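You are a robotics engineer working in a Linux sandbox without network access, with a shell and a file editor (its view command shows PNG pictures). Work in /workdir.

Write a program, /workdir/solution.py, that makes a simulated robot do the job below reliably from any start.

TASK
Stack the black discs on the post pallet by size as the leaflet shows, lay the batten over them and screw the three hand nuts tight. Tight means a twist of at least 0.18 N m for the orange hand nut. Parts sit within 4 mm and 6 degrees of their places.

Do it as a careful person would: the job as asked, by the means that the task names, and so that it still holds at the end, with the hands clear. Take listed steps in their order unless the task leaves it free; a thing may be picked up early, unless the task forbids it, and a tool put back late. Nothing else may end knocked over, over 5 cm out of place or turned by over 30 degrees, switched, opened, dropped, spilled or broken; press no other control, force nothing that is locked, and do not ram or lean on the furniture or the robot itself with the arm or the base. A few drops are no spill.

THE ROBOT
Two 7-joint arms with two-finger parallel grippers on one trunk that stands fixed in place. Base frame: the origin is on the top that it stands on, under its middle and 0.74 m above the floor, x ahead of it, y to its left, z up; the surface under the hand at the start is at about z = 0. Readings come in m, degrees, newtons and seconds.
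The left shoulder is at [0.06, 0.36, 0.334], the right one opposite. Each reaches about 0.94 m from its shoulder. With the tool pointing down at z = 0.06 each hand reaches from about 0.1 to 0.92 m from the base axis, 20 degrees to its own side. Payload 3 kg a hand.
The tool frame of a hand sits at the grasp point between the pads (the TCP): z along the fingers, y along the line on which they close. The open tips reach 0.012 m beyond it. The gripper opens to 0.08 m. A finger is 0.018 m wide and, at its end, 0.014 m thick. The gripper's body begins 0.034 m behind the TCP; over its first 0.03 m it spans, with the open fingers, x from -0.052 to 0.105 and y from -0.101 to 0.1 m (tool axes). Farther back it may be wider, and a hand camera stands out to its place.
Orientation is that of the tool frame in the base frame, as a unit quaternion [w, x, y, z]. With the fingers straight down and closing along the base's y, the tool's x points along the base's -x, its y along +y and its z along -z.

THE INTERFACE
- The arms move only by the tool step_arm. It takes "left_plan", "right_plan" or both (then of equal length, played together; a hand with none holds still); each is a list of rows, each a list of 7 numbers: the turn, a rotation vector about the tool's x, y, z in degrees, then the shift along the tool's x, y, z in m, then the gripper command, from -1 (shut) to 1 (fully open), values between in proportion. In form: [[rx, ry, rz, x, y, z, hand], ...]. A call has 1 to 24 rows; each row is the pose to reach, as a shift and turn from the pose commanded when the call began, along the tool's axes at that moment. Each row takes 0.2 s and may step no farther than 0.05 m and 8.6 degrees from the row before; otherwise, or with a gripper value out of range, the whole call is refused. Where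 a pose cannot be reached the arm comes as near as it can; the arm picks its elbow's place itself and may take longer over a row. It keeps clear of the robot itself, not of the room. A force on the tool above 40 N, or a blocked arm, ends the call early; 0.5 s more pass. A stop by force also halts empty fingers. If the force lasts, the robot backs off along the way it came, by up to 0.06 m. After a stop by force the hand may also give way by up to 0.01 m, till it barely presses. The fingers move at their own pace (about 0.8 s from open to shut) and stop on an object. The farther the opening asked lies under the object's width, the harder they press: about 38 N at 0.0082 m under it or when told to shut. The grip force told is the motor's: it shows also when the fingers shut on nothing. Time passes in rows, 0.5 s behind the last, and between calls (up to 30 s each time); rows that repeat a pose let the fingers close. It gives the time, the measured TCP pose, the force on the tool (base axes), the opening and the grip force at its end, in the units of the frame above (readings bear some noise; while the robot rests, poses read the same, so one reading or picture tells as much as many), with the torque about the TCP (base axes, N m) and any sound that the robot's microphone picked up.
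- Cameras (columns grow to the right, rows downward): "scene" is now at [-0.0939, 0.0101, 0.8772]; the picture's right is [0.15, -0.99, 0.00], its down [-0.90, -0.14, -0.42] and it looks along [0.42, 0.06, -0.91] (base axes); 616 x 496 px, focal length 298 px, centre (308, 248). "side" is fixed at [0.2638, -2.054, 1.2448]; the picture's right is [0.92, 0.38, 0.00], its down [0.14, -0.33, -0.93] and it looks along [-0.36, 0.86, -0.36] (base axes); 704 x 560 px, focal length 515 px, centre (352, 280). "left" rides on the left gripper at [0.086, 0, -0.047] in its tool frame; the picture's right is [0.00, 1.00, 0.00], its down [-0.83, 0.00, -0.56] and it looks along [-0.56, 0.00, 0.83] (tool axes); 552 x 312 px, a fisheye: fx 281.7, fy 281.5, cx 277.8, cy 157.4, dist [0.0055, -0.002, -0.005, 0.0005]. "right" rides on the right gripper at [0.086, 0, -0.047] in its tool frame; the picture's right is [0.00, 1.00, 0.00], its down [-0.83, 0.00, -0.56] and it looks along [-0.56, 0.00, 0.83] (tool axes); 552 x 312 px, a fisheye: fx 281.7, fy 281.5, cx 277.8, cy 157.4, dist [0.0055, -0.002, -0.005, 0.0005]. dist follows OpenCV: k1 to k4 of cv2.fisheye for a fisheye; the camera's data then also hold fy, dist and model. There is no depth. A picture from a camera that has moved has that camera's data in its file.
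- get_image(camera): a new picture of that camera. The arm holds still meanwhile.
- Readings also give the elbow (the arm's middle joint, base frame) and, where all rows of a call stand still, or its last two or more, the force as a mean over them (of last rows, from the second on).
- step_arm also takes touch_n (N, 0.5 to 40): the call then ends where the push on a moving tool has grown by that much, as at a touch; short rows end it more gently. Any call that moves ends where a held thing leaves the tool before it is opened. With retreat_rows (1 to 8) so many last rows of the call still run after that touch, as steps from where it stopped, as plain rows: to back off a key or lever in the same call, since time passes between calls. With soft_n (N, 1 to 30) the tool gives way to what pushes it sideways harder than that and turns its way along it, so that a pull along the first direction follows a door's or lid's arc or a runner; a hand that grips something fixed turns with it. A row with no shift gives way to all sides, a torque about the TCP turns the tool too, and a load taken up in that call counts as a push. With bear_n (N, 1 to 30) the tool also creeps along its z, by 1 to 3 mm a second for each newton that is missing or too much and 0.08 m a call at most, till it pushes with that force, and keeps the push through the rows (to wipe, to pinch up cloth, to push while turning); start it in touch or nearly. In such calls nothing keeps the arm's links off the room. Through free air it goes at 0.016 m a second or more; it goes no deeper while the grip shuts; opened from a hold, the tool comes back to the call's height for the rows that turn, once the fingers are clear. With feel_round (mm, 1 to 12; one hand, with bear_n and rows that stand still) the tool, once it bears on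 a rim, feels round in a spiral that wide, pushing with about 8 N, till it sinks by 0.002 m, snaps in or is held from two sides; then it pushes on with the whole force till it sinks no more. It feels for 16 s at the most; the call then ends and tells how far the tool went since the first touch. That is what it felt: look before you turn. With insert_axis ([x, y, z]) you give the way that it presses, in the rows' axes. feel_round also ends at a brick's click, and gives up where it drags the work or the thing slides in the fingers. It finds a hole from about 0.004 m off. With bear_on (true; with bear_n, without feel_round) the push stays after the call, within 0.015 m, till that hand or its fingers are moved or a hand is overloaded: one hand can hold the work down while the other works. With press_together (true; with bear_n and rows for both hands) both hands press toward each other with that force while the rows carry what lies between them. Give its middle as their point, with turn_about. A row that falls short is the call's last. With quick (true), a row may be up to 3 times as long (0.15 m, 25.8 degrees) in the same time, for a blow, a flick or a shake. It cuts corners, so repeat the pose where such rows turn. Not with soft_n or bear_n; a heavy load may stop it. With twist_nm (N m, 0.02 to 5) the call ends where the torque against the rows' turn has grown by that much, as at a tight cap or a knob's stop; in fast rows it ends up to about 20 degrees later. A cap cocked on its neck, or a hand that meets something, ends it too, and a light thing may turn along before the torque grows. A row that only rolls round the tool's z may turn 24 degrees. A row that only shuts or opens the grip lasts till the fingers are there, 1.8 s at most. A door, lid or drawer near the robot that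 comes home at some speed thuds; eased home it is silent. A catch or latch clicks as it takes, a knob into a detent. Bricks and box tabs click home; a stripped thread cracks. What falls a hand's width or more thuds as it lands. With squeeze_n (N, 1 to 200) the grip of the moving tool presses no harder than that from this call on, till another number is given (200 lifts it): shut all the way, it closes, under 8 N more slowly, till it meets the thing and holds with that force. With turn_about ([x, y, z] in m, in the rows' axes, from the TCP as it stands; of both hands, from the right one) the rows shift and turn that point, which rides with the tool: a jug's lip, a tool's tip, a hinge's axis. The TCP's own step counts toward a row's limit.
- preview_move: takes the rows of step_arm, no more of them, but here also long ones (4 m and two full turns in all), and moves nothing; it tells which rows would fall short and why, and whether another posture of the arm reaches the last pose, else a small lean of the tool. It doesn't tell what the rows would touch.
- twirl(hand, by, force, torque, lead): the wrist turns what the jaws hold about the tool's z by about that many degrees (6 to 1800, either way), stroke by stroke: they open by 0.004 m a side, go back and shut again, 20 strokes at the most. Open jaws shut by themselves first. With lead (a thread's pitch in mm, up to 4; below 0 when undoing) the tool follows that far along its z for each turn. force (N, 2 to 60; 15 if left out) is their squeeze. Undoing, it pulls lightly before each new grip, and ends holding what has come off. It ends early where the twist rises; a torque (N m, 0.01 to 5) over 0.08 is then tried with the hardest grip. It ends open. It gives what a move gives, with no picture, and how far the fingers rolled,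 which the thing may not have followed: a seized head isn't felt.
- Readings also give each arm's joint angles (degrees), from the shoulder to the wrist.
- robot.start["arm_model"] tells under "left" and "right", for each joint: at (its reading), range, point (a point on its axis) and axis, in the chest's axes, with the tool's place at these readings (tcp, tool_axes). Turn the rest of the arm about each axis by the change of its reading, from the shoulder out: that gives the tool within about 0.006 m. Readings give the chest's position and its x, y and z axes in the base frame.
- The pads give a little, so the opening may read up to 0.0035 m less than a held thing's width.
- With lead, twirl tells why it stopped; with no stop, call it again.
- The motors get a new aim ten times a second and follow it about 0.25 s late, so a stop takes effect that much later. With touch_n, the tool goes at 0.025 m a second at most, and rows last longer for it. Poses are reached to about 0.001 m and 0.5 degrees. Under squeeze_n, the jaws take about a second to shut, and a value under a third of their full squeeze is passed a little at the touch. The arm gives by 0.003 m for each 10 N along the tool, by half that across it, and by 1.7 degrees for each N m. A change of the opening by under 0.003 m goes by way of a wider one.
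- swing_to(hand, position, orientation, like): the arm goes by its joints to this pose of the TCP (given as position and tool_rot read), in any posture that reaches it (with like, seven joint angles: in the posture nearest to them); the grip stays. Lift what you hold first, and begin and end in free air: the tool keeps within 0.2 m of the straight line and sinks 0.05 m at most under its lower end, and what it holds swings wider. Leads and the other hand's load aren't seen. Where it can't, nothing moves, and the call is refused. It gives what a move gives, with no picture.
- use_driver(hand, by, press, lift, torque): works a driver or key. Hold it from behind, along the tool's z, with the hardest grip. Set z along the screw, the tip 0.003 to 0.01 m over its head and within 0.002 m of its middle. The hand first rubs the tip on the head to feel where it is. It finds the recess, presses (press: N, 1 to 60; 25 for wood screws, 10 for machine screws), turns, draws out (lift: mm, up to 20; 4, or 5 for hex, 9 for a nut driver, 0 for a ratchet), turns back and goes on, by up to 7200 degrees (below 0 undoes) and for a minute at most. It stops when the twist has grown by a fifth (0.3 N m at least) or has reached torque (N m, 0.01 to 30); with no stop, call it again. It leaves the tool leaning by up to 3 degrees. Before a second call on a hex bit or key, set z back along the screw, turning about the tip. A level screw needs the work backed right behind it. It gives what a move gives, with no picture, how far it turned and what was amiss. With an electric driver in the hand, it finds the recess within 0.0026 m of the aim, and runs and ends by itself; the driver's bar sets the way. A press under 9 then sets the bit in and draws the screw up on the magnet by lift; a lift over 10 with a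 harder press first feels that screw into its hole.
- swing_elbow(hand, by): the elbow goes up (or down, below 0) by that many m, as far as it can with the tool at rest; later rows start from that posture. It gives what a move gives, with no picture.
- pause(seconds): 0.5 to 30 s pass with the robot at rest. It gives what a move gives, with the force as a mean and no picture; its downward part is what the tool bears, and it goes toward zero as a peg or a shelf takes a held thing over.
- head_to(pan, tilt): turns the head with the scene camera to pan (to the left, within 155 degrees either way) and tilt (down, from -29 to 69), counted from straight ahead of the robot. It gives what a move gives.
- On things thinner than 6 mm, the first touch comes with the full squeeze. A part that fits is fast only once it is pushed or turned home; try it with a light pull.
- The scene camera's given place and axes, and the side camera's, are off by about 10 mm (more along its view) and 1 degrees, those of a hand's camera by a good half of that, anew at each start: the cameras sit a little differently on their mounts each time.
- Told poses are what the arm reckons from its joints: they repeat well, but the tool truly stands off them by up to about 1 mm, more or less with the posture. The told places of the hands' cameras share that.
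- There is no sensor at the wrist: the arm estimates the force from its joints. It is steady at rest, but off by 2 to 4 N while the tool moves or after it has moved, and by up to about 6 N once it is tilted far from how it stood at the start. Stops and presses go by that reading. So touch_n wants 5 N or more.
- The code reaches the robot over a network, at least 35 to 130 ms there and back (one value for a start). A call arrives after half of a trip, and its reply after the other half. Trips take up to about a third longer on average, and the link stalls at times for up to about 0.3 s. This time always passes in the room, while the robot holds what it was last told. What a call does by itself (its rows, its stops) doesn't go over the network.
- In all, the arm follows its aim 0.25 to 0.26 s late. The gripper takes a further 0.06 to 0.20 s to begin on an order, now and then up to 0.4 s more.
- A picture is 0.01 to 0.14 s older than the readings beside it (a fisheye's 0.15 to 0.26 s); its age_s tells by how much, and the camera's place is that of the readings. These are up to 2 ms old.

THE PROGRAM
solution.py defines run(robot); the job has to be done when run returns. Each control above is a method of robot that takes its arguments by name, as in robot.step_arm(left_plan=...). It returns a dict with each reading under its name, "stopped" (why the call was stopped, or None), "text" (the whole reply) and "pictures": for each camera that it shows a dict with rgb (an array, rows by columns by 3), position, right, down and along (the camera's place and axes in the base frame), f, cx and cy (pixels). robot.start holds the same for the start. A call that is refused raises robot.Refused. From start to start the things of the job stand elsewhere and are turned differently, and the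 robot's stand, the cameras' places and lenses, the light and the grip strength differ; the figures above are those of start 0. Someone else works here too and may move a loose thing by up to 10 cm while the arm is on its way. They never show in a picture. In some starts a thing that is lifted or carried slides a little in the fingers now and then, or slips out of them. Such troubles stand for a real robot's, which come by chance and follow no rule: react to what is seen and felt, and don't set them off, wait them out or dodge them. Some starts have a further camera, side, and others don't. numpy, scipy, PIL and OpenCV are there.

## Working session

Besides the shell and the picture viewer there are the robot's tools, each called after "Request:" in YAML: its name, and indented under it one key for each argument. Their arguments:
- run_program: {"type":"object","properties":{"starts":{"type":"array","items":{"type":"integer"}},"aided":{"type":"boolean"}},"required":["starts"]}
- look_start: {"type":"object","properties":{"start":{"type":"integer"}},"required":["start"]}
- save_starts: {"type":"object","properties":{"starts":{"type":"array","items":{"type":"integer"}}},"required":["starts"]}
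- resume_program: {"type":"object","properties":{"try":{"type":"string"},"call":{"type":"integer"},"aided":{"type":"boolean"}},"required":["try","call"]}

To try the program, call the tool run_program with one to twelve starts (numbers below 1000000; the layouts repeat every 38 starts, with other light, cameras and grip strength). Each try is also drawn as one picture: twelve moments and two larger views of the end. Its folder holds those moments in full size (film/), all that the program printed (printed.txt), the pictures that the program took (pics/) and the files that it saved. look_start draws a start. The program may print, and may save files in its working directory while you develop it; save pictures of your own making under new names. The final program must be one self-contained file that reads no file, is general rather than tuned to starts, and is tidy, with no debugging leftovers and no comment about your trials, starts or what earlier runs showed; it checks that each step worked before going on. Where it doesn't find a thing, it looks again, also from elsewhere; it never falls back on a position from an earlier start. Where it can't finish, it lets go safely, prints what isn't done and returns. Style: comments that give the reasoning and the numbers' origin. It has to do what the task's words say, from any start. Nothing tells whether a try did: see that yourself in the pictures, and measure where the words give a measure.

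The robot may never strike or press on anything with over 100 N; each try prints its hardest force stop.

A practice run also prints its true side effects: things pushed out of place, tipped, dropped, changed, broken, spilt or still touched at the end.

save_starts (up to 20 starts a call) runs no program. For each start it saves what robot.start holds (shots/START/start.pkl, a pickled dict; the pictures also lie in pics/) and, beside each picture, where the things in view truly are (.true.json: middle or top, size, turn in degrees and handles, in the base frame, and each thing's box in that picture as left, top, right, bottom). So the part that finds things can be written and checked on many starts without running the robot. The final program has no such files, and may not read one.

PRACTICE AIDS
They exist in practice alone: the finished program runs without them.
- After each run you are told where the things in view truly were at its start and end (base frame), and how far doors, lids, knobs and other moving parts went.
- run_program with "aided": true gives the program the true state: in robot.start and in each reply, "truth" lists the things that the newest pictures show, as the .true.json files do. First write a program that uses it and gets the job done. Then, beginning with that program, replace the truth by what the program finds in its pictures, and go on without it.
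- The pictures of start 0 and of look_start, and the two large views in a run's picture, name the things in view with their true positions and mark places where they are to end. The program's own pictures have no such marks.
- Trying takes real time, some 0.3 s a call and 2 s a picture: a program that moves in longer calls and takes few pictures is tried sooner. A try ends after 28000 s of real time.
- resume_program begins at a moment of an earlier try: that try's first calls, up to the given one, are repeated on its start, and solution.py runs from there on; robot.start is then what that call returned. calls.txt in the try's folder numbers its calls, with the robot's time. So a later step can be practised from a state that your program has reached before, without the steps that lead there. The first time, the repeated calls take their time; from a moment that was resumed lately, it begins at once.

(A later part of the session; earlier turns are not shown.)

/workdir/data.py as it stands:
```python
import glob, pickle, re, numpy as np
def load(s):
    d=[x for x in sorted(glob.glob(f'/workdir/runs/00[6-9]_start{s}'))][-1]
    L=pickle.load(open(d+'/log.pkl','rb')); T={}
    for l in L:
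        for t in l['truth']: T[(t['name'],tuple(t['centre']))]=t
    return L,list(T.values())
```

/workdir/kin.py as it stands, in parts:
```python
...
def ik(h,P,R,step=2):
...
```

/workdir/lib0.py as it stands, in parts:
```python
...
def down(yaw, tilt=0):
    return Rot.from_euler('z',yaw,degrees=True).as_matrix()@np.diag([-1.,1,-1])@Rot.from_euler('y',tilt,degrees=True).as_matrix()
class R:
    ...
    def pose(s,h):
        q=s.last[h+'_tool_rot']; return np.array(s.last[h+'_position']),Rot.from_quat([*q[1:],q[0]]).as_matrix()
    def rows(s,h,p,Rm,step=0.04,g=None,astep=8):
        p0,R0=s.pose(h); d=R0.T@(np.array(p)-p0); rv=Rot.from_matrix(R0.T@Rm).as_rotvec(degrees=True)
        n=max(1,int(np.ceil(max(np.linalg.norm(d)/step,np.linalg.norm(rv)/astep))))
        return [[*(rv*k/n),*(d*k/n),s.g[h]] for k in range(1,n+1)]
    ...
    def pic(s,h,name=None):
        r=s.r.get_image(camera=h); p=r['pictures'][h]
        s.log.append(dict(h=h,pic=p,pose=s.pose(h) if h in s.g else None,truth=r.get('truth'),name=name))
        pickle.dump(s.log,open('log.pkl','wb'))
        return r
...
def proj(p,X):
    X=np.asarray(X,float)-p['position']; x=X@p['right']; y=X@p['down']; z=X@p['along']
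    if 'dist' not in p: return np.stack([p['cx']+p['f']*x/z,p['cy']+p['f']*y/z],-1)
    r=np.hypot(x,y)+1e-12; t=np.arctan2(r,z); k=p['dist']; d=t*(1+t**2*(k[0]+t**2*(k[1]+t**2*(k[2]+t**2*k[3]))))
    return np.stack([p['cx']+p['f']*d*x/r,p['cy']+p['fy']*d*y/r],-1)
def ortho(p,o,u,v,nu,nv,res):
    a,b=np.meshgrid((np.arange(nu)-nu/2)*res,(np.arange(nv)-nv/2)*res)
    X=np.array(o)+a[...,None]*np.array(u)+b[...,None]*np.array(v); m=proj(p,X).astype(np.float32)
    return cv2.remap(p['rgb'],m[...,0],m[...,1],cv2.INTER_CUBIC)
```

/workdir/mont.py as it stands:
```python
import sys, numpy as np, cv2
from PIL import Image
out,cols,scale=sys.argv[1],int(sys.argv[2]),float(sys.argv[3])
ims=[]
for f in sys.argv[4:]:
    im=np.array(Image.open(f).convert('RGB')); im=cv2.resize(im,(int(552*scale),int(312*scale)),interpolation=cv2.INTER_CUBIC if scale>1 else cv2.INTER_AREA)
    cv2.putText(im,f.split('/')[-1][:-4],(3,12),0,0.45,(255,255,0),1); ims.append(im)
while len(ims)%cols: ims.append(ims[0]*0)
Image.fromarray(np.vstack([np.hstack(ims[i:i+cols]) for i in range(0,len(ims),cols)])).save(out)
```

```bash
cd /workdir && cat solution.py && ls runs && ls runs/005_start0 && python3 -c "
import json
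t=json.load(open('truth.json'))
print(json.dumps(t['0'],indent=0)[:2500] if isinstance(t,dict) else t[0])"
```

```text
import numpy as np, pickle, time
from scipy.spatial.transform import Rotation as Rot
from PIL import Image
np.set_printoptions(precision=4, suppress=True)
def down(yaw, tilt=0):
    return Rot.from_euler('z',yaw,degrees=True).as_matrix()@np.diag([-1.,1,-1])@Rot.from_euler('y',tilt,degrees=True).as_matrix()
class R:
    def __init__(s,robot):
        s.r=robot; s.last=robot.start; s.g={'left':1,'right':1}; s.log=[]
    def pose(s,h):
        q=s.last[h+'_tool_rot']; return np.array(s.last[h+'_position']),Rot.from_quat([*q[1:],q[0]]).as_matrix()
    def rows(s,h,p,Rm,step=0.04,g=None,astep=8):
        p0,R0=s.pose(h); d=R0.T@(np.array(p)-p0); rv=Rot.from_matrix(R0.T@Rm).as_rotvec(degrees=True)
        n=max(1,int(np.ceil(max(np.linalg.norm(d)/step,np.linalg.norm(rv)/astep))))
        return [[*(rv*k/n),*(d*k/n),s.g[h]] for k in range(1,n+1)]
    def go(s,h,p,Rm,step=0.04,**kw):
        while True:
            rows=s.rows(h,p,Rm,step)
            s.last=s.r.step_arm(**{h+'_plan':[[float(x) for x in r] for r in rows[:24]]},**kw)
            if len(rows)<=24 or s.last['stopped']: break
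        print('go',h,np.array(p),'->',s.pose(h)[0],s.last['stopped'],s.last['time'],s.last[h+'_contact_force'])
        return s.last
    def grip(s,h,g,**kw):
        s.g[h]=g
        s.last=s.r.step_arm(**{h+'_plan':[[0,0,0,0,0,0,g]]},**kw)
        print('grip',h,g,s.last[h+'_opening'],s.last[h+'_grip_force'],s.last['time'],s.last['stopped'])
        return s.last
    def pic(s,h,name=None):
        r=s.r.get_image(camera=h); p=r['pictures'][h]
        s.log.append(dict(h=h,pic=p,pose=s.pose(h) if h in s.g else None,truth=r.get('truth'),name=name))
        pickle.dump(s.log,open('log.pkl','wb'))
        return r
import cv2
def proj(p,X):
    X=np.asarray(X,float)-p['position']; x=X@p['right']; y=X@p['down']; z=X@p['along']
    if 'dist' not in p: return np.stack([p['cx']+p['f']*x/z,p['cy']+p['f']*y/z],-1)
    r=np.hypot(x,y)+1e-12; t=np.arctan2(r,z); k=p['dist']; d=t*(1+t**2*(k[0]+t**2*(k[1]+t**2*(k[2]+t**2*k[3]))))
    return np.stack([p['cx']+p['f']*d*x/r,p['cy']+p['fy']*d*y/r],-1)
def ortho(p,o,u,v,nu,nv,res):
    a,b=np.meshgrid((np.arange(nu)-nu/2)*res,(np.arange(nv)-nv/2)*res)
    X=np.array(o)+a[...,None]*np.array(u)+b[...,None]*np.array(v); m=proj(p,X).astype(np.float32)
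    return cv2.remap(p['rgb'],m[...,0],m[...,1],cv2.INTER_CUBIC)
import numpy as np
SIGN={'left':1,'right':-1}
LIMITS=np.radians([[-164,164],[-99,99],[-164,164],[6,174],[-164,164],[-33,179],[-209,119]])
UPPER=np.array([0.0825,0,0.316]); FORE=np.array([-0.0825,0,0.384]); HAND=np.array([-0.088,0,0.207])
def shoulder(h): return np.array([0.06,0.36*SIGN[h],0.334])
def rot(axis,a):
    a=np.asarray(a,float); R=np.zeros(a.shape+(3,3)); i,j=(axis+1)%3,(axis+2)%3
    R[...,axis,axis]=1; R[...,i,i]=R[...,j,j]=np.cos(a); R[...,j,i]=np.sin(a); R[...,i,j]=-np.sin(a); return R
def jsign(h): return np.array([-SIGN[h],1]*3+[-SIGN[h]])
def fk(h,q):
    a=np.asarray(q)*jsign(h); F=[]; R=np.eye(3)
    for i in range(7): R=R@rot(1 if i%2 else 2,a[...,i]); F.append(R)
    E=shoulder(h)+F[2]@UPPER; W=E+F[3]@FORE
    return F,E,W,W+F[5]@HAND
def ik(h,P,R,step=2):
    a7=np.radians(np.arange(-205,116,step))*jsign(h)[6]
    R6=R@rot(2,-a7); d=P-R6@HAND-shoulder(h)
    u,v=np.linalg.norm(UPPER),np.linalg.norm(FORE); out=[]
    with np.errstate(invalid='ignore'):
        a4=np.arccos(((d*d).sum(1)-u*u-v*v)/(2*u*v))+np.arctan2(UPPER[0],UPPER[2])-np.arctan2(FORE[0],FORE[2])
        d4=rot(1,-a4)@UPPER+FORE; d6=np.einsum('nji,nj->ni',R6,d); b=np.arcsin(-d6[:,1]/d4[:,0])
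        for a5 in (b,np.pi-b):
            a6=np.arctan2(d4[:,0]*np.cos(a5),d4[:,2])-np.arctan2(d6[:,0],d6[:,2])
            R3=R6@rot(1,-a6)@rot(2,-a5)@rot(1,-a4)
            for s in (1,-1):
                out.append(np.stack([np.arctan2(s*R3[:,1,2],s*R3[:,0,2]),s*np.arccos(R3[:,2,2].clip(-1,1)),np.arctan2(s*R3[:,2,1],-s*R3[:,2,0]),a4,a5,a6,a7],1))
    q=np.concatenate(out)*jsign(h); q[:,:6]=(q[:,:6]+np.pi)%(2*np.pi)-np.pi
    return q[((q>LIMITS[:,0])&(q<LIMITS[:,1])).all(1)]
def run(robot):
    a=R(robot); out=open('out.txt','w')
    def sw(h,p,Rm):
        q=ik(h,np.array(p),Rm,0.5)
        if not len(q): print('no ik',h,p,file=out); return False
        q=q[np.argmin(abs(q[:,2])+abs(q[:,4])+0.1*abs(q[:,0]))]
        x=Rot.from_matrix(Rm).as_quat()
        try: a.last=robot.swing_to(hand=h,position=[float(v) for v in p],orientation=[float(v) for v in (x[3],*x[:3])],like=np.degrees(q).tolist())
        except robot.Refused as e: print('refused',h,p,e,file=out); return False
        P,Rr=a.pose(h); t=a.last['time']
        a.last=robot.pause(seconds=0.5)
        print(h,np.array(p),np.round((P-p)*1000,1),np.round((a.pose(h)[0]-p)*1000,1),np.round(Rot.from_matrix(Rr@Rm.T).as_rotvec(degrees=True),2),t,a.last['stopped'],np.round(np.degrees(q)),np.round(a.last[h+'_joint angles']-np.degrees(q)),file=out)
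        return True
    for h,s in (('left',1),('right',-1)):
        p,Rm=a.pose(h); a.last=robot.step_arm(**{h+'_plan':[[float(x) for x in r] for r in a.rows(h,[p[0],p[1],0.42],Rm)]})
    pal=[t for t in robot.start['truth'] if 'pallet' in t['name']][0]; C=np.array(pal['centre'])*[1,1,0]
    park=lambda h,s: sw(h,[0.30,0.70*s,0.42],down(30*s))
    park('right',-1)
    for h,s in (('left',1),('right',-1)):
        for p,y in (([0.38,0.50*s,0.42],-90),([0.38,0.42*s,0.42],0),([0.38,0.15*s,0.42],-90),([0.38,0.0,0.42],0)):
            if sw(h,p,down(y*s,25)): a.pic(h,'survey')
        sw(h,C+[0,0,0.33],down(0))
        for y,z in ((30,0.22),(-25,0.17),(-80,0.20),(-135,0.23)):
            Rm=down(y*s)
            if sw(h,C+[0,0,z]+Rm[:,0]*(z*0.68-0.077),Rm): a.pic(h,'pallet')
        sw(h,C+[0,0,0.36],down(-90*s))
        park(h,s)
    out.close()
003_start0
004_start12
004_start13
005_start0
006_start26
006_start9
007_start0
007_start1
007_start10
007_start11
007_start12
007_start2
007_start3
007_start4
007_start5
007_start6
007_start7
007_start8
008_start13
008_start14
008_start15
008_start16
008_start17
008_start18
008_start19
008_start20
008_start21
008_start22
008_start23
008_start24
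009_start25
009_start27
009_start28
009_start29
009_start30
009_start31
009_start32
009_start33
009_start34
009_start35
009_start36
009_start37
calls.txt
film
film.png
log.pkl
pics
printed.txt
solution.py
[
{
"name": "post pallet",
"centre": [
0.418,
0.099,
0.062
],
"size": [
0.3,
0.14,
0.124
],
"yaw": -82.0,
"tilt": 0,
"foot_top_z": [
0.0,
0.124
]
},
{
"name": "large black disc",
"centre": [
0.195,
0.408,
0.01
],
"size": [
0.06,
0.06,
0.02
],
"yaw": -44.0,
"tilt": 0,
"foot_top_z": [
0.0,
0.02
]
},
{
"name": "large black disc",
"centre": [
0.281,
-0.154,
0.01
],
"size": [
0.06,
0.06,
0.02
],
"yaw": -141.0,
"tilt": 0,
"foot_top_z": [
0.0,
0.02
]
},
{
"name": "large black disc",
"centre": [
0.49,
0.328,
0.01
],
"size": [
0.06,
0.06,
0.02
],
"yaw": 36.0,
"tilt": 0,
"foot_top_z": [
0.0,
0.02
]
},
{
"name": "medium black disc",
"centre": [
0.361,
-0.318,
0.008
],
"size": [
0.05,
0.05,
0.015
],
"yaw": -3.0,
"tilt": 0,
"foot_top_z": [
0.0,
0.015
]
},
{
"name": "medium black disc",
"centre": [
0.359,
0.372,
0.008
],
"size": [
0.05,
0.05,
0.015
],
"yaw": -158.0,
"tilt": 0,
"foot_top_z": [
0.0,
0.015
]
},
{
"name": "medium black disc",
"centre": [
0.528,
-0.234,
0.008
],
"size": [
0.05,
0.05,
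0.015
],
"yaw": 81.0,
"tilt": 0,
"foot_top_z": [
0.0,
0.015
]
},
{
"name": "medium black disc",
"centre": [
0.387,
0.571,
0.008
],
"size": [
0.05,
0.05,
0.015
],
"yaw": -15.0,
"tilt": 0,
"foot_top_z": [
0.0,
0.015
]
},
{
"name": "small black disc",
"centre": [
0.28,
0.507,
0.006
],
"size": [
0.04,
0.04,
0.012
],
"yaw": -12.0,
"tilt": 0,
"foot_top_z": [
0.0,
0.012
]
},
{
"name": "small black disc",
"centre": [
0.387,
-0.192,
0.006
],
"size": [
0.04,
0.04,
0.012
],
"yaw": 93.0,
"tilt": 0,
"foot_top_z": [
0.0,
0.012
]
},
{
"name": "small black disc",
"centre": [
0.52,
-0.124,
0.006
],
"size": [
0.04,
0.04,
0.012
],
"yaw": -114.0,
"tilt": 0,
"foot_top_z": [
0.0,
0.012
]
},
{
"name": "small black disc",
"centre": [
0.421,
0.449,
0.006
],
"size": [
0.04,
0.04,
0.012
],
"yaw": 146.0,
"tilt": 0,
"foot_top_z": [
0.0,
0.012
]
},
{
"name": "small black disc",
"centre": [
0.413,
-0.417,
0.006
],
"size": [
0.04,
0.04,
0.012
],
"yaw": 137.0,
"tilt": 0,
"foot_top_z": [
0.0,
0.012
]
},
{
"name": "clamp batten",
"centre": [
0.182,
0.078,
0.006
],
"size": [
0.25,
0.036,
0.012
],
"yaw": -19.0,
"tilt": 0,
"foot_top_z": [
0.0,
0.012
]
},
{
"name": "orange hand nut",
"centre": [
0.161,
-0.024,
0.008
],
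"size": [
0.031,
0.031,
0.016
],
"yaw": -89.0,
"tilt": 0,
"foot_top_z": [
0.0,
0.016
]
},
{
"name": "orange hand nut",
"centre": [
0.246,
-0.061,
0.008
],
"size": [
0.031,
0.031,
0.016
],
"yaw": 72.0,
"tilt": 0,
"foot_top_z": [
0.0,
0.016
]
}
]
```

View /workdir/start0/pics/000_scene.png

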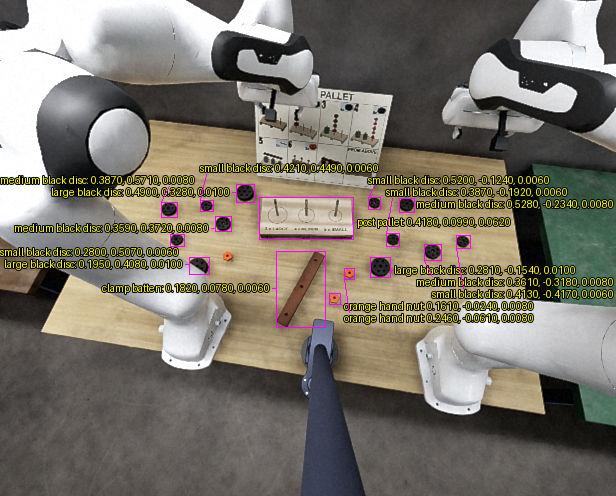

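View /workdir/start0/pics/000_side.png

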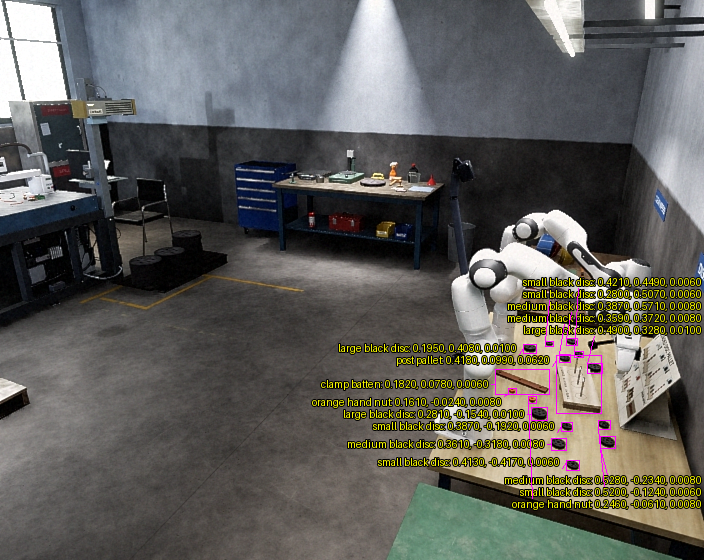

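```bash
cd /workdir && ls runs/007_start0/pics runs/003_start0/pics runs/005_start0/pics && python3 mont.py v/m.png 3 1 $(ls runs/007_start0/pics/*.png | grep -v 000_ | head -9)
```

```text
runs/003_start0/pics:
000_left.json
000_left.png
000_right.json
000_right.png
000_scene.json
000_scene.png
000_side.json
000_side.png
002_left.json
002_left.png
004_left.json
004_left.png
006_left.json
006_left.png
009_left.json
009_left.png
013_left.json
013_left.png
018_right.json
018_right.png
022_right.json
022_right.png
024_right.json
024_right.png

runs/005_start0/pics:
000_left.json
000_left.png
000_right.json
000_right.png
000_scene.json
000_scene.png
000_side.json
000_side.png
003_left.json
003_left.png
005_left.json
005_left.png
008_left.json
008_left.png
010_left.json
010_left.png
012_left.json
012_left.png
015_left.json
015_left.png
063_left.json
063_left.png
068_left.json
068_left.png
073_left.json
073_left.png
076_left.json
076_left.png
079_left.json
079_left.png
084_left.json
084_left.png

runs/007_start0/pics:
000_left.json
000_left.png
000_right.json
000_right.png
000_scene.json
000_scene.png
000_side.json
000_side.png
008_left.json
008_left.png
012_left.json
012_left.png
015_left.json
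015_left.png
019_left.json
019_left.png
025_left.json
025_left.png
028_left.json
028_left.png
032_left.json
032_left.png
035_left.json
035_left.png
044_right.json
044_right.png
048_right.json
048_right.png
051_right.json
051_right.png
055_right.json
055_right.png
061_right.json
061_right.png
064_right.json
064_right.png
068_right.json
068_right.png
071_right.json
071_right.png
```

View /workdir/v/m.png

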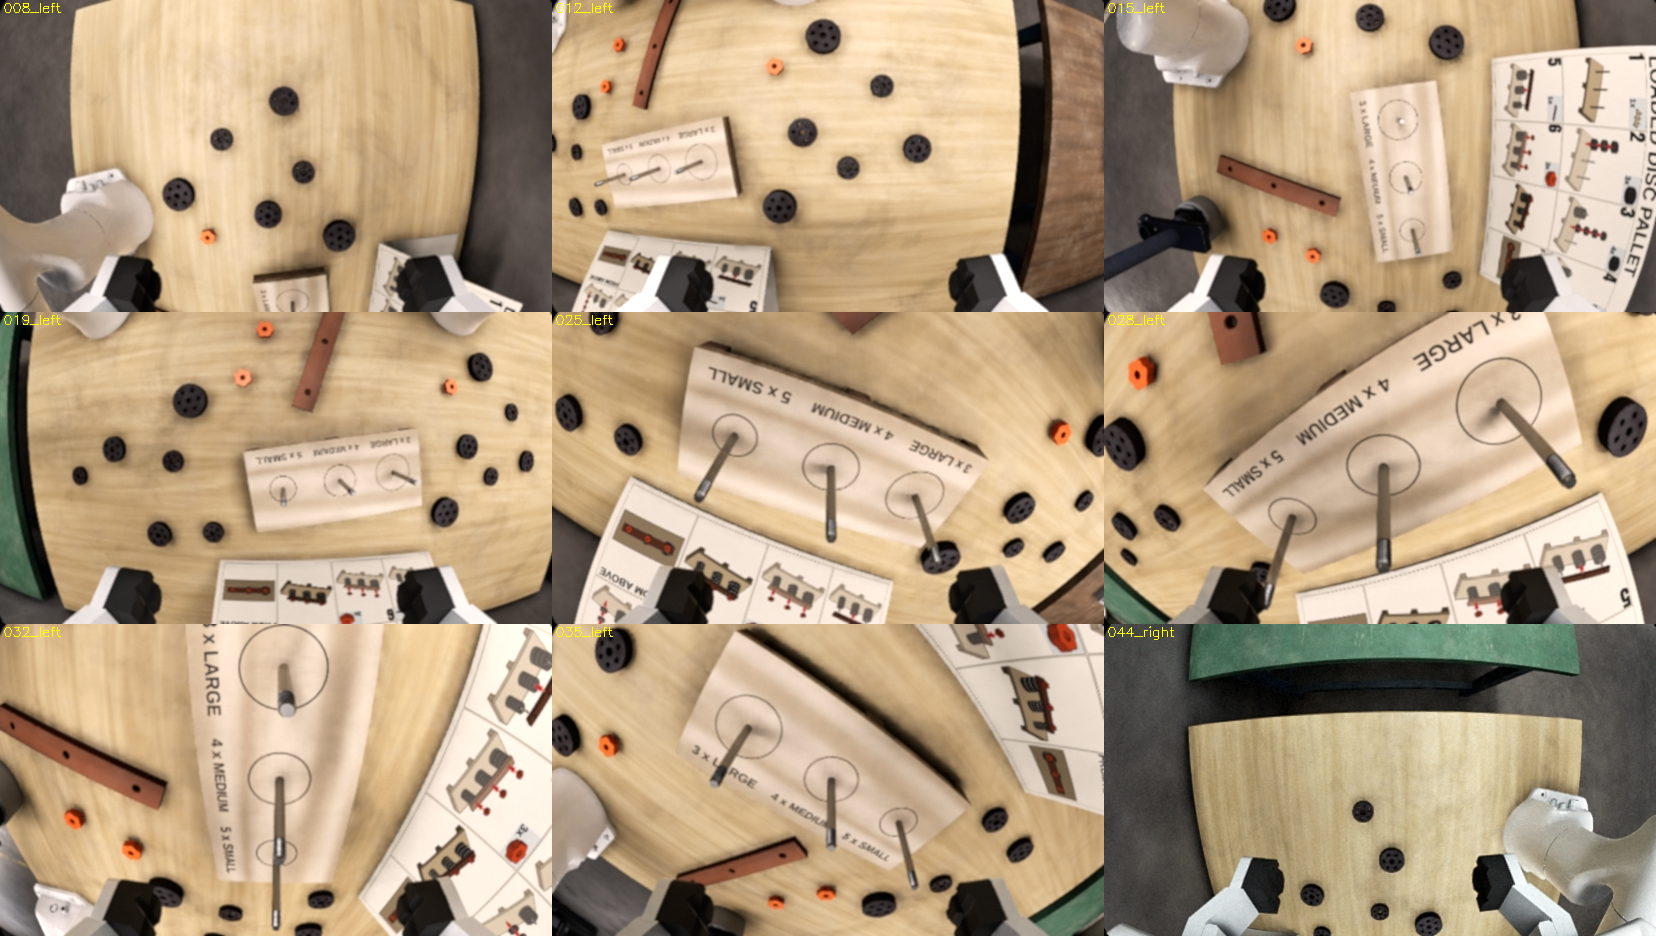

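```bash
cd /workdir && cat > t1.py <<'E'
from data import *; from lib0 import *
import pickle
ims=[]
for s in [0,1,2,3,4,5,12,15,16,26,31,33]:
    L,T=load(s); st=pickle.load(open(f'shots/{s}/start.pkl','rb'))
    sv=[l for l in L if l['name']=='survey']
    p=sv[2]['pic']
    im=ortho(p,[0.08,0,0],[0,-1,0],[-1,0,0],300,260,0.002).copy()
    for x in (0,0.06,0.16): cv2.circle(im,(150,int(130-(x-0.08)/0.002)),2,(255,0,255),-1)
    cv2.putText(im,f"{s} {'head' if 'head pan, tilt' in st else ''} {np.round(st['pictures']['scene']['position'],2)}",(3,12),0,0.4,(255,255,0),1)
    ims.append(im)
Image.fromarray(np.vstack([np.hstack(ims[i:i+4]) for i in range(0,12,4)])).save('v/m.png')
E
python3 t1.py
```

```text
(no output)
```

View /workdir/v/m.png

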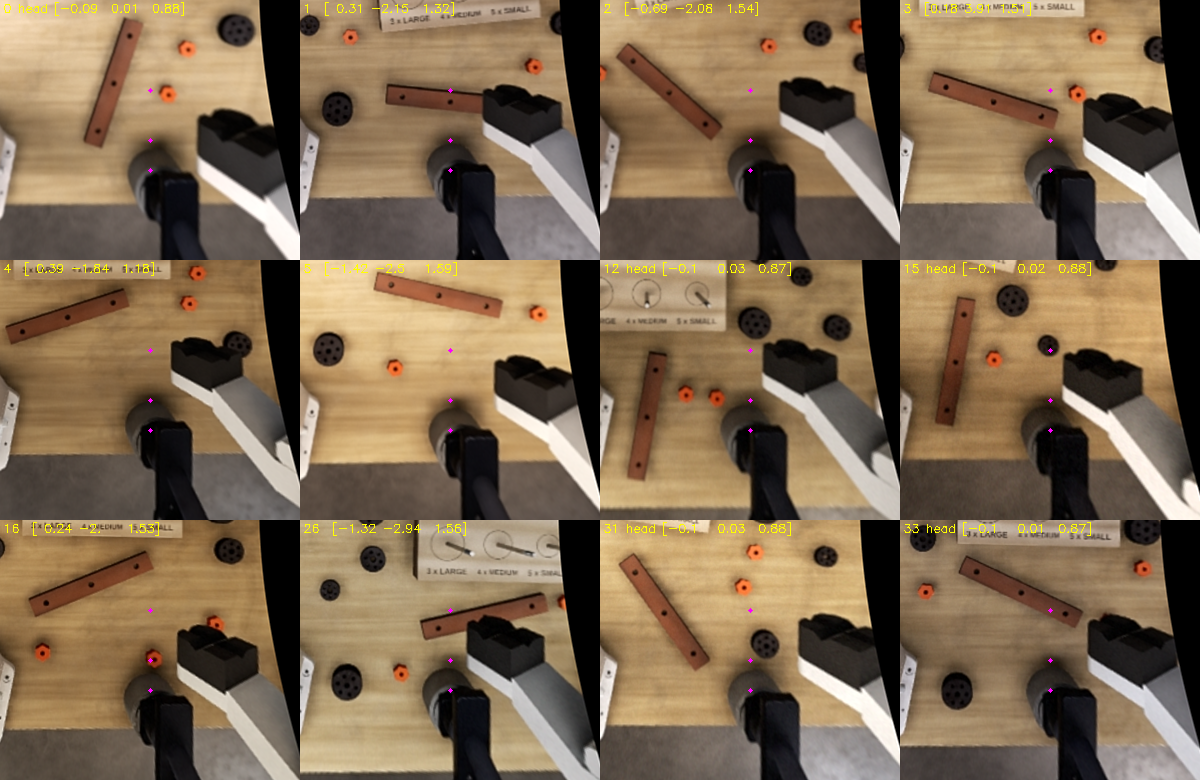

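```bash
cd /workdir
cat > t1.py <<'E'
from data import *; from lib0 import *
import pickle
ims=[]
def crop(p,c,half,n=400):
    uv=proj(p,c); d=np.linalg.norm(np.array(c)-p['position']); k=half*p['f']/d
    M=np.array([[n/2/k,0,n/2-uv[0]*n/2/k],[0,n/2/k,n/2-uv[1]*n/2/k]])
    im=cv2.warpAffine(p['rgb'],M,(n,n),flags=cv2.INTER_CUBIC)
    im=(255*(im/255.)**0.6).astype(np.uint8)
    for z in np.arange(0,0.41,0.1):
      for x in (0.0,):
        q=M@np.r_[proj(p,[x,0,z]),1]; cv2.circle(im,(int(q[0]),int(q[1])),2,(255,0,255),-1)
    return im
for s in (0,12,16,26):
    L,T=load(s); sv=[l for l in L if l['name']=='survey']
    ims.append(crop(sv[2]['pic'],[0,0,0.12],0.22)); ims.append(crop(sv[6]['pic'],[0,0,0.12],0.22))
Image.fromarray(np.vstack([np.hstack(ims[i:i+4]) for i in range(0,8,4)])).save('v/m.png')
E
python3 t1.py
```

```text
(no output)
```

View /workdir/v/m.png

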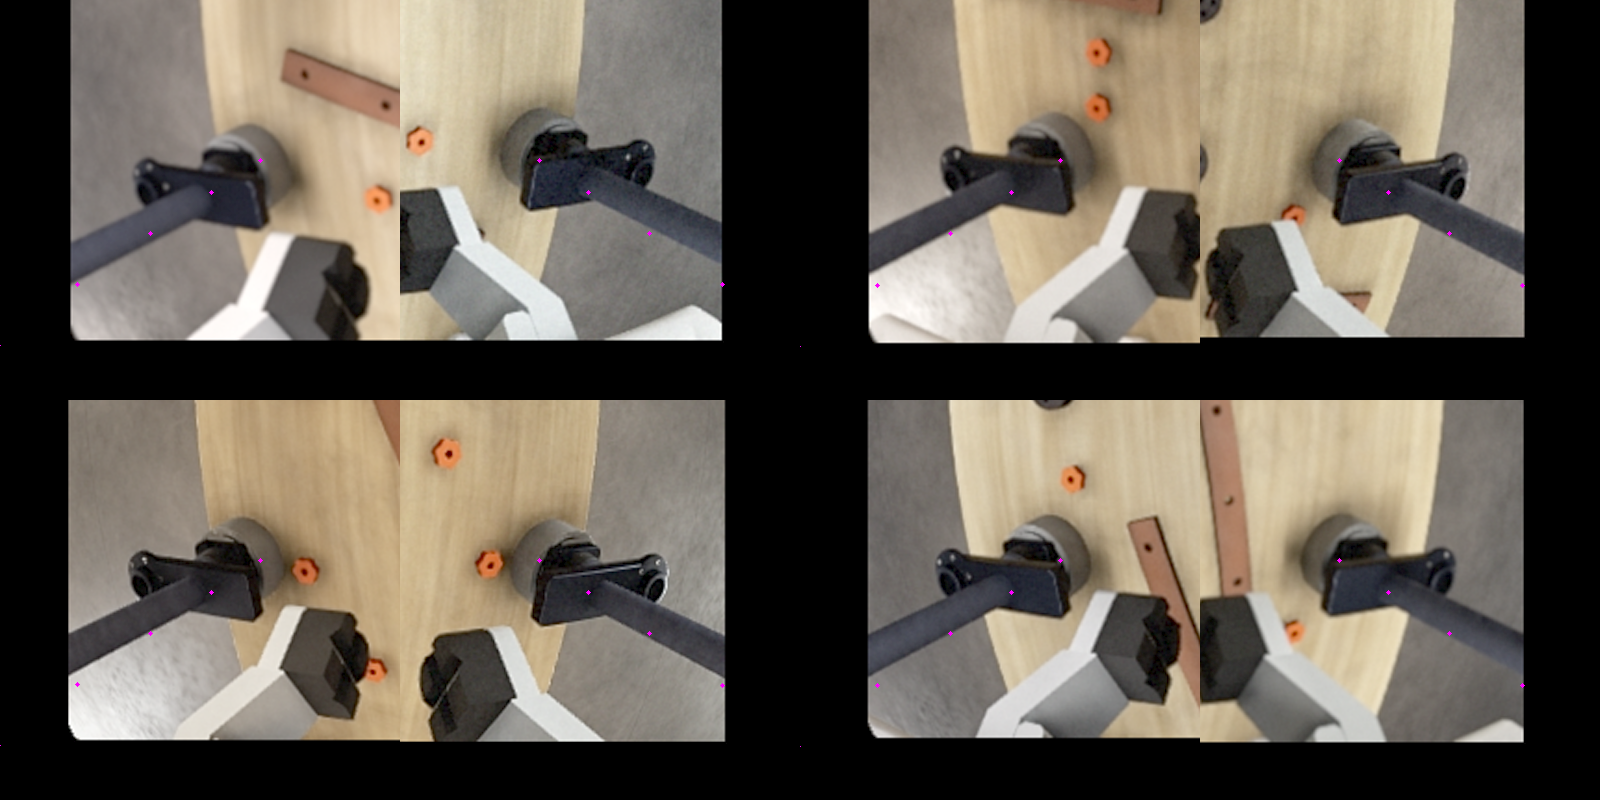

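```bash
cd /workdir && cat lib0.py kin.py > solution.py && cat >> solution.py <<'E'
def run(robot):
    a=R(robot)
    def sw(h,p,Rm):
        q=ik(h,np.array(p),Rm,0.5)
        if not len(q): print('no ik',h,p); return False
        q=q[np.argmin(abs(q[:,2])+0.3*abs(q[:,4])+0.1*abs(q[:,0]))]
        x=Rot.from_matrix(Rm).as_quat()
        try: a.last=robot.swing_to(hand=h,position=[float(v) for v in p],orientation=[float(v) for v in (x[3],*x[:3])],like=np.degrees(q).tolist())
        except robot.Refused as e: print('refused',h,p,e); return False
        a.last=robot.pause(seconds=0.5); return True
    for h,s in (('left',1),('right',-1)):
        p,Rm=a.pose(h); a.last=robot.step_arm(**{h+'_plan':[[float(x) for x in r] for r in a.rows(h,[p[0],p[1],0.42],Rm)]})
    # right camera looks along +y, level
    Rr=down(90,0)@Rot.from_euler('y',-56,degrees=True).as_matrix()
    sw('right',[0.40,-0.06,0.40],Rr)
    for y in (0,90,-90):
        sw('left',[0.40,0.18,0.37],down(y)); a.pic('right','hand'); a.log[-1]['other']=a.pose('left'); a.log[-1]['q']=a.last['left_joint angles']
    pickle.dump(a.log,open('log.pkl','wb'))
E
python3 -c "
from lib0 import *
Rr=down(90,0)@Rot.from_euler('y',-56,degrees=True).as_matrix(); print(Rr, Rr@[-.5627,0,.8266], Rr@[.086,0,-.047])"
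```

```text
[[-0.     -1.      0.    ]
 [-0.5592  0.      0.829 ]
 [-0.829   0.     -0.5592]] [0.     0.9999 0.0043] [-0.     -0.0871 -0.045 ]
```

Request:
run_program:
  starts: [0]
  aided: true

```text
start 0: the program ran to its end; ended at 19 s after 13 calls; force stops 0; side effects: none; picture: runs/010_start0/film.png
truly, at the start (base frame, m): post pallet middle [0.418, 0.099, 0.062], turned -82.0 degrees; large black disc middle [0.195, 0.408, 0.01], turned -44.0 degrees; large black disc middle [0.281, -0.154, 0.01], turned -141.0 degrees; large black disc middle [0.49, 0.328, 0.01], turned 36.0 degrees; medium black disc middle [0.361, -0.318, 0.008], turned -3.0 degrees; medium black disc middle [0.359, 0.372, 0.008], turned -158.0 degrees; medium black disc middle [0.528, -0.234, 0.008], turned 81.0 degrees; medium black disc middle [0.387, 0.571, 0.008], turned -15.0 degrees; small black disc middle [0.28, 0.507, 0.006], turned -12.0 degrees; small black disc middle [0.387, -0.192, 0.006], turned 93.0 degrees; small black disc middle [0.52, -0.124, 0.006], turned -114.0 degrees; small black disc middle [0.421, 0.449, 0.006], turned 146.0 degrees; small black disc middle [0.413, -0.417, 0.006], turned 137.0 degrees; clamp batten middle [0.182, 0.078, 0.006], turned -19.0 degrees; orange hand nut middle [0.161, -0.024, 0.008], turned -89.0 degrees; orange hand nut middle [0.246, -0.061, 0.008], turned 72.0 degrees
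truly, at the end (base frame, m): post pallet middle [0.418, 0.099, 0.062], turned -82.0 degrees; large black disc middle [0.195, 0.408, 0.01], turned -44.0 degrees; large black disc middle [0.281, -0.154, 0.01], turned -141.0 degrees; large black disc middle [0.49, 0.328, 0.01], turned 36.0 degrees; medium black disc middle [0.361, -0.318, 0.008], turned -3.0 degrees; medium black disc middle [0.359, 0.372, 0.008], turned -158.0 degrees; medium black disc middle [0.528, -0.234, 0.008], turned 81.0 degrees; medium black disc middle [0.387, 0.571, 0.008], turned -15.0 degrees; small black disc middle [0.28, 0.507, 0.006], turned -12.0 degrees; small black disc middle [0.387, -0.192, 0.006], turned 93.0 degrees; small black disc middle [0.52, -0.124, 0.006], turned -114.0 degrees; small black disc middle [0.421, 0.449, 0.006], turned 146.0 degrees; small black disc middle [0.413, -0.417, 0.006], turned 137.0 degrees; clamp batten middle [0.182, 0.078, 0.006], turned -19.0 degrees; orange hand nut middle [0.161, -0.024, 0.008], turned -89.0 degrees; orange hand nut middle [0.246, -0.061, 0.008], turned 72.0 degrees
```

```bash
cd /workdir && cat > t1.py <<'E'
from lib0 import *
L=pickle.load(open('runs/010_start0/log.pkl','rb')); ims=[]
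for l in L:
    P,Rm=l['other']; res=0.0006
    im=ortho(l['pic'],P+[0,0,0.06],[1,0,0],[0,0,-1],520,420,res).copy()
    for k in np.arange(-0.14,0.141,0.02):
        x=int(260+k/res); cv2.line(im,(x,0),(x,420),(255,0,255) if abs(k)<1e-6 else (0,200,255),1)
    for k in np.arange(-0.06,0.181,0.02):
        y=int(210-(k-0.06)/res); cv2.line(im,(0,y),(520,y),(255,0,255) if abs(k)<1e-6 else (0,200,255),1)
    raw=ortho(l['pic'],P+[0,0,0.06],[1,0,0],[0,0,-1],520,420,res)
    ims.append(cv2.addWeighted(im,0.4,(255*(raw/255.)**0.7).astype(np.uint8),0.6,0))
Image.fromarray(np.hstack(ims)).save('v/m.png')
E
python3 t1.py
```

```text
(no output)
```

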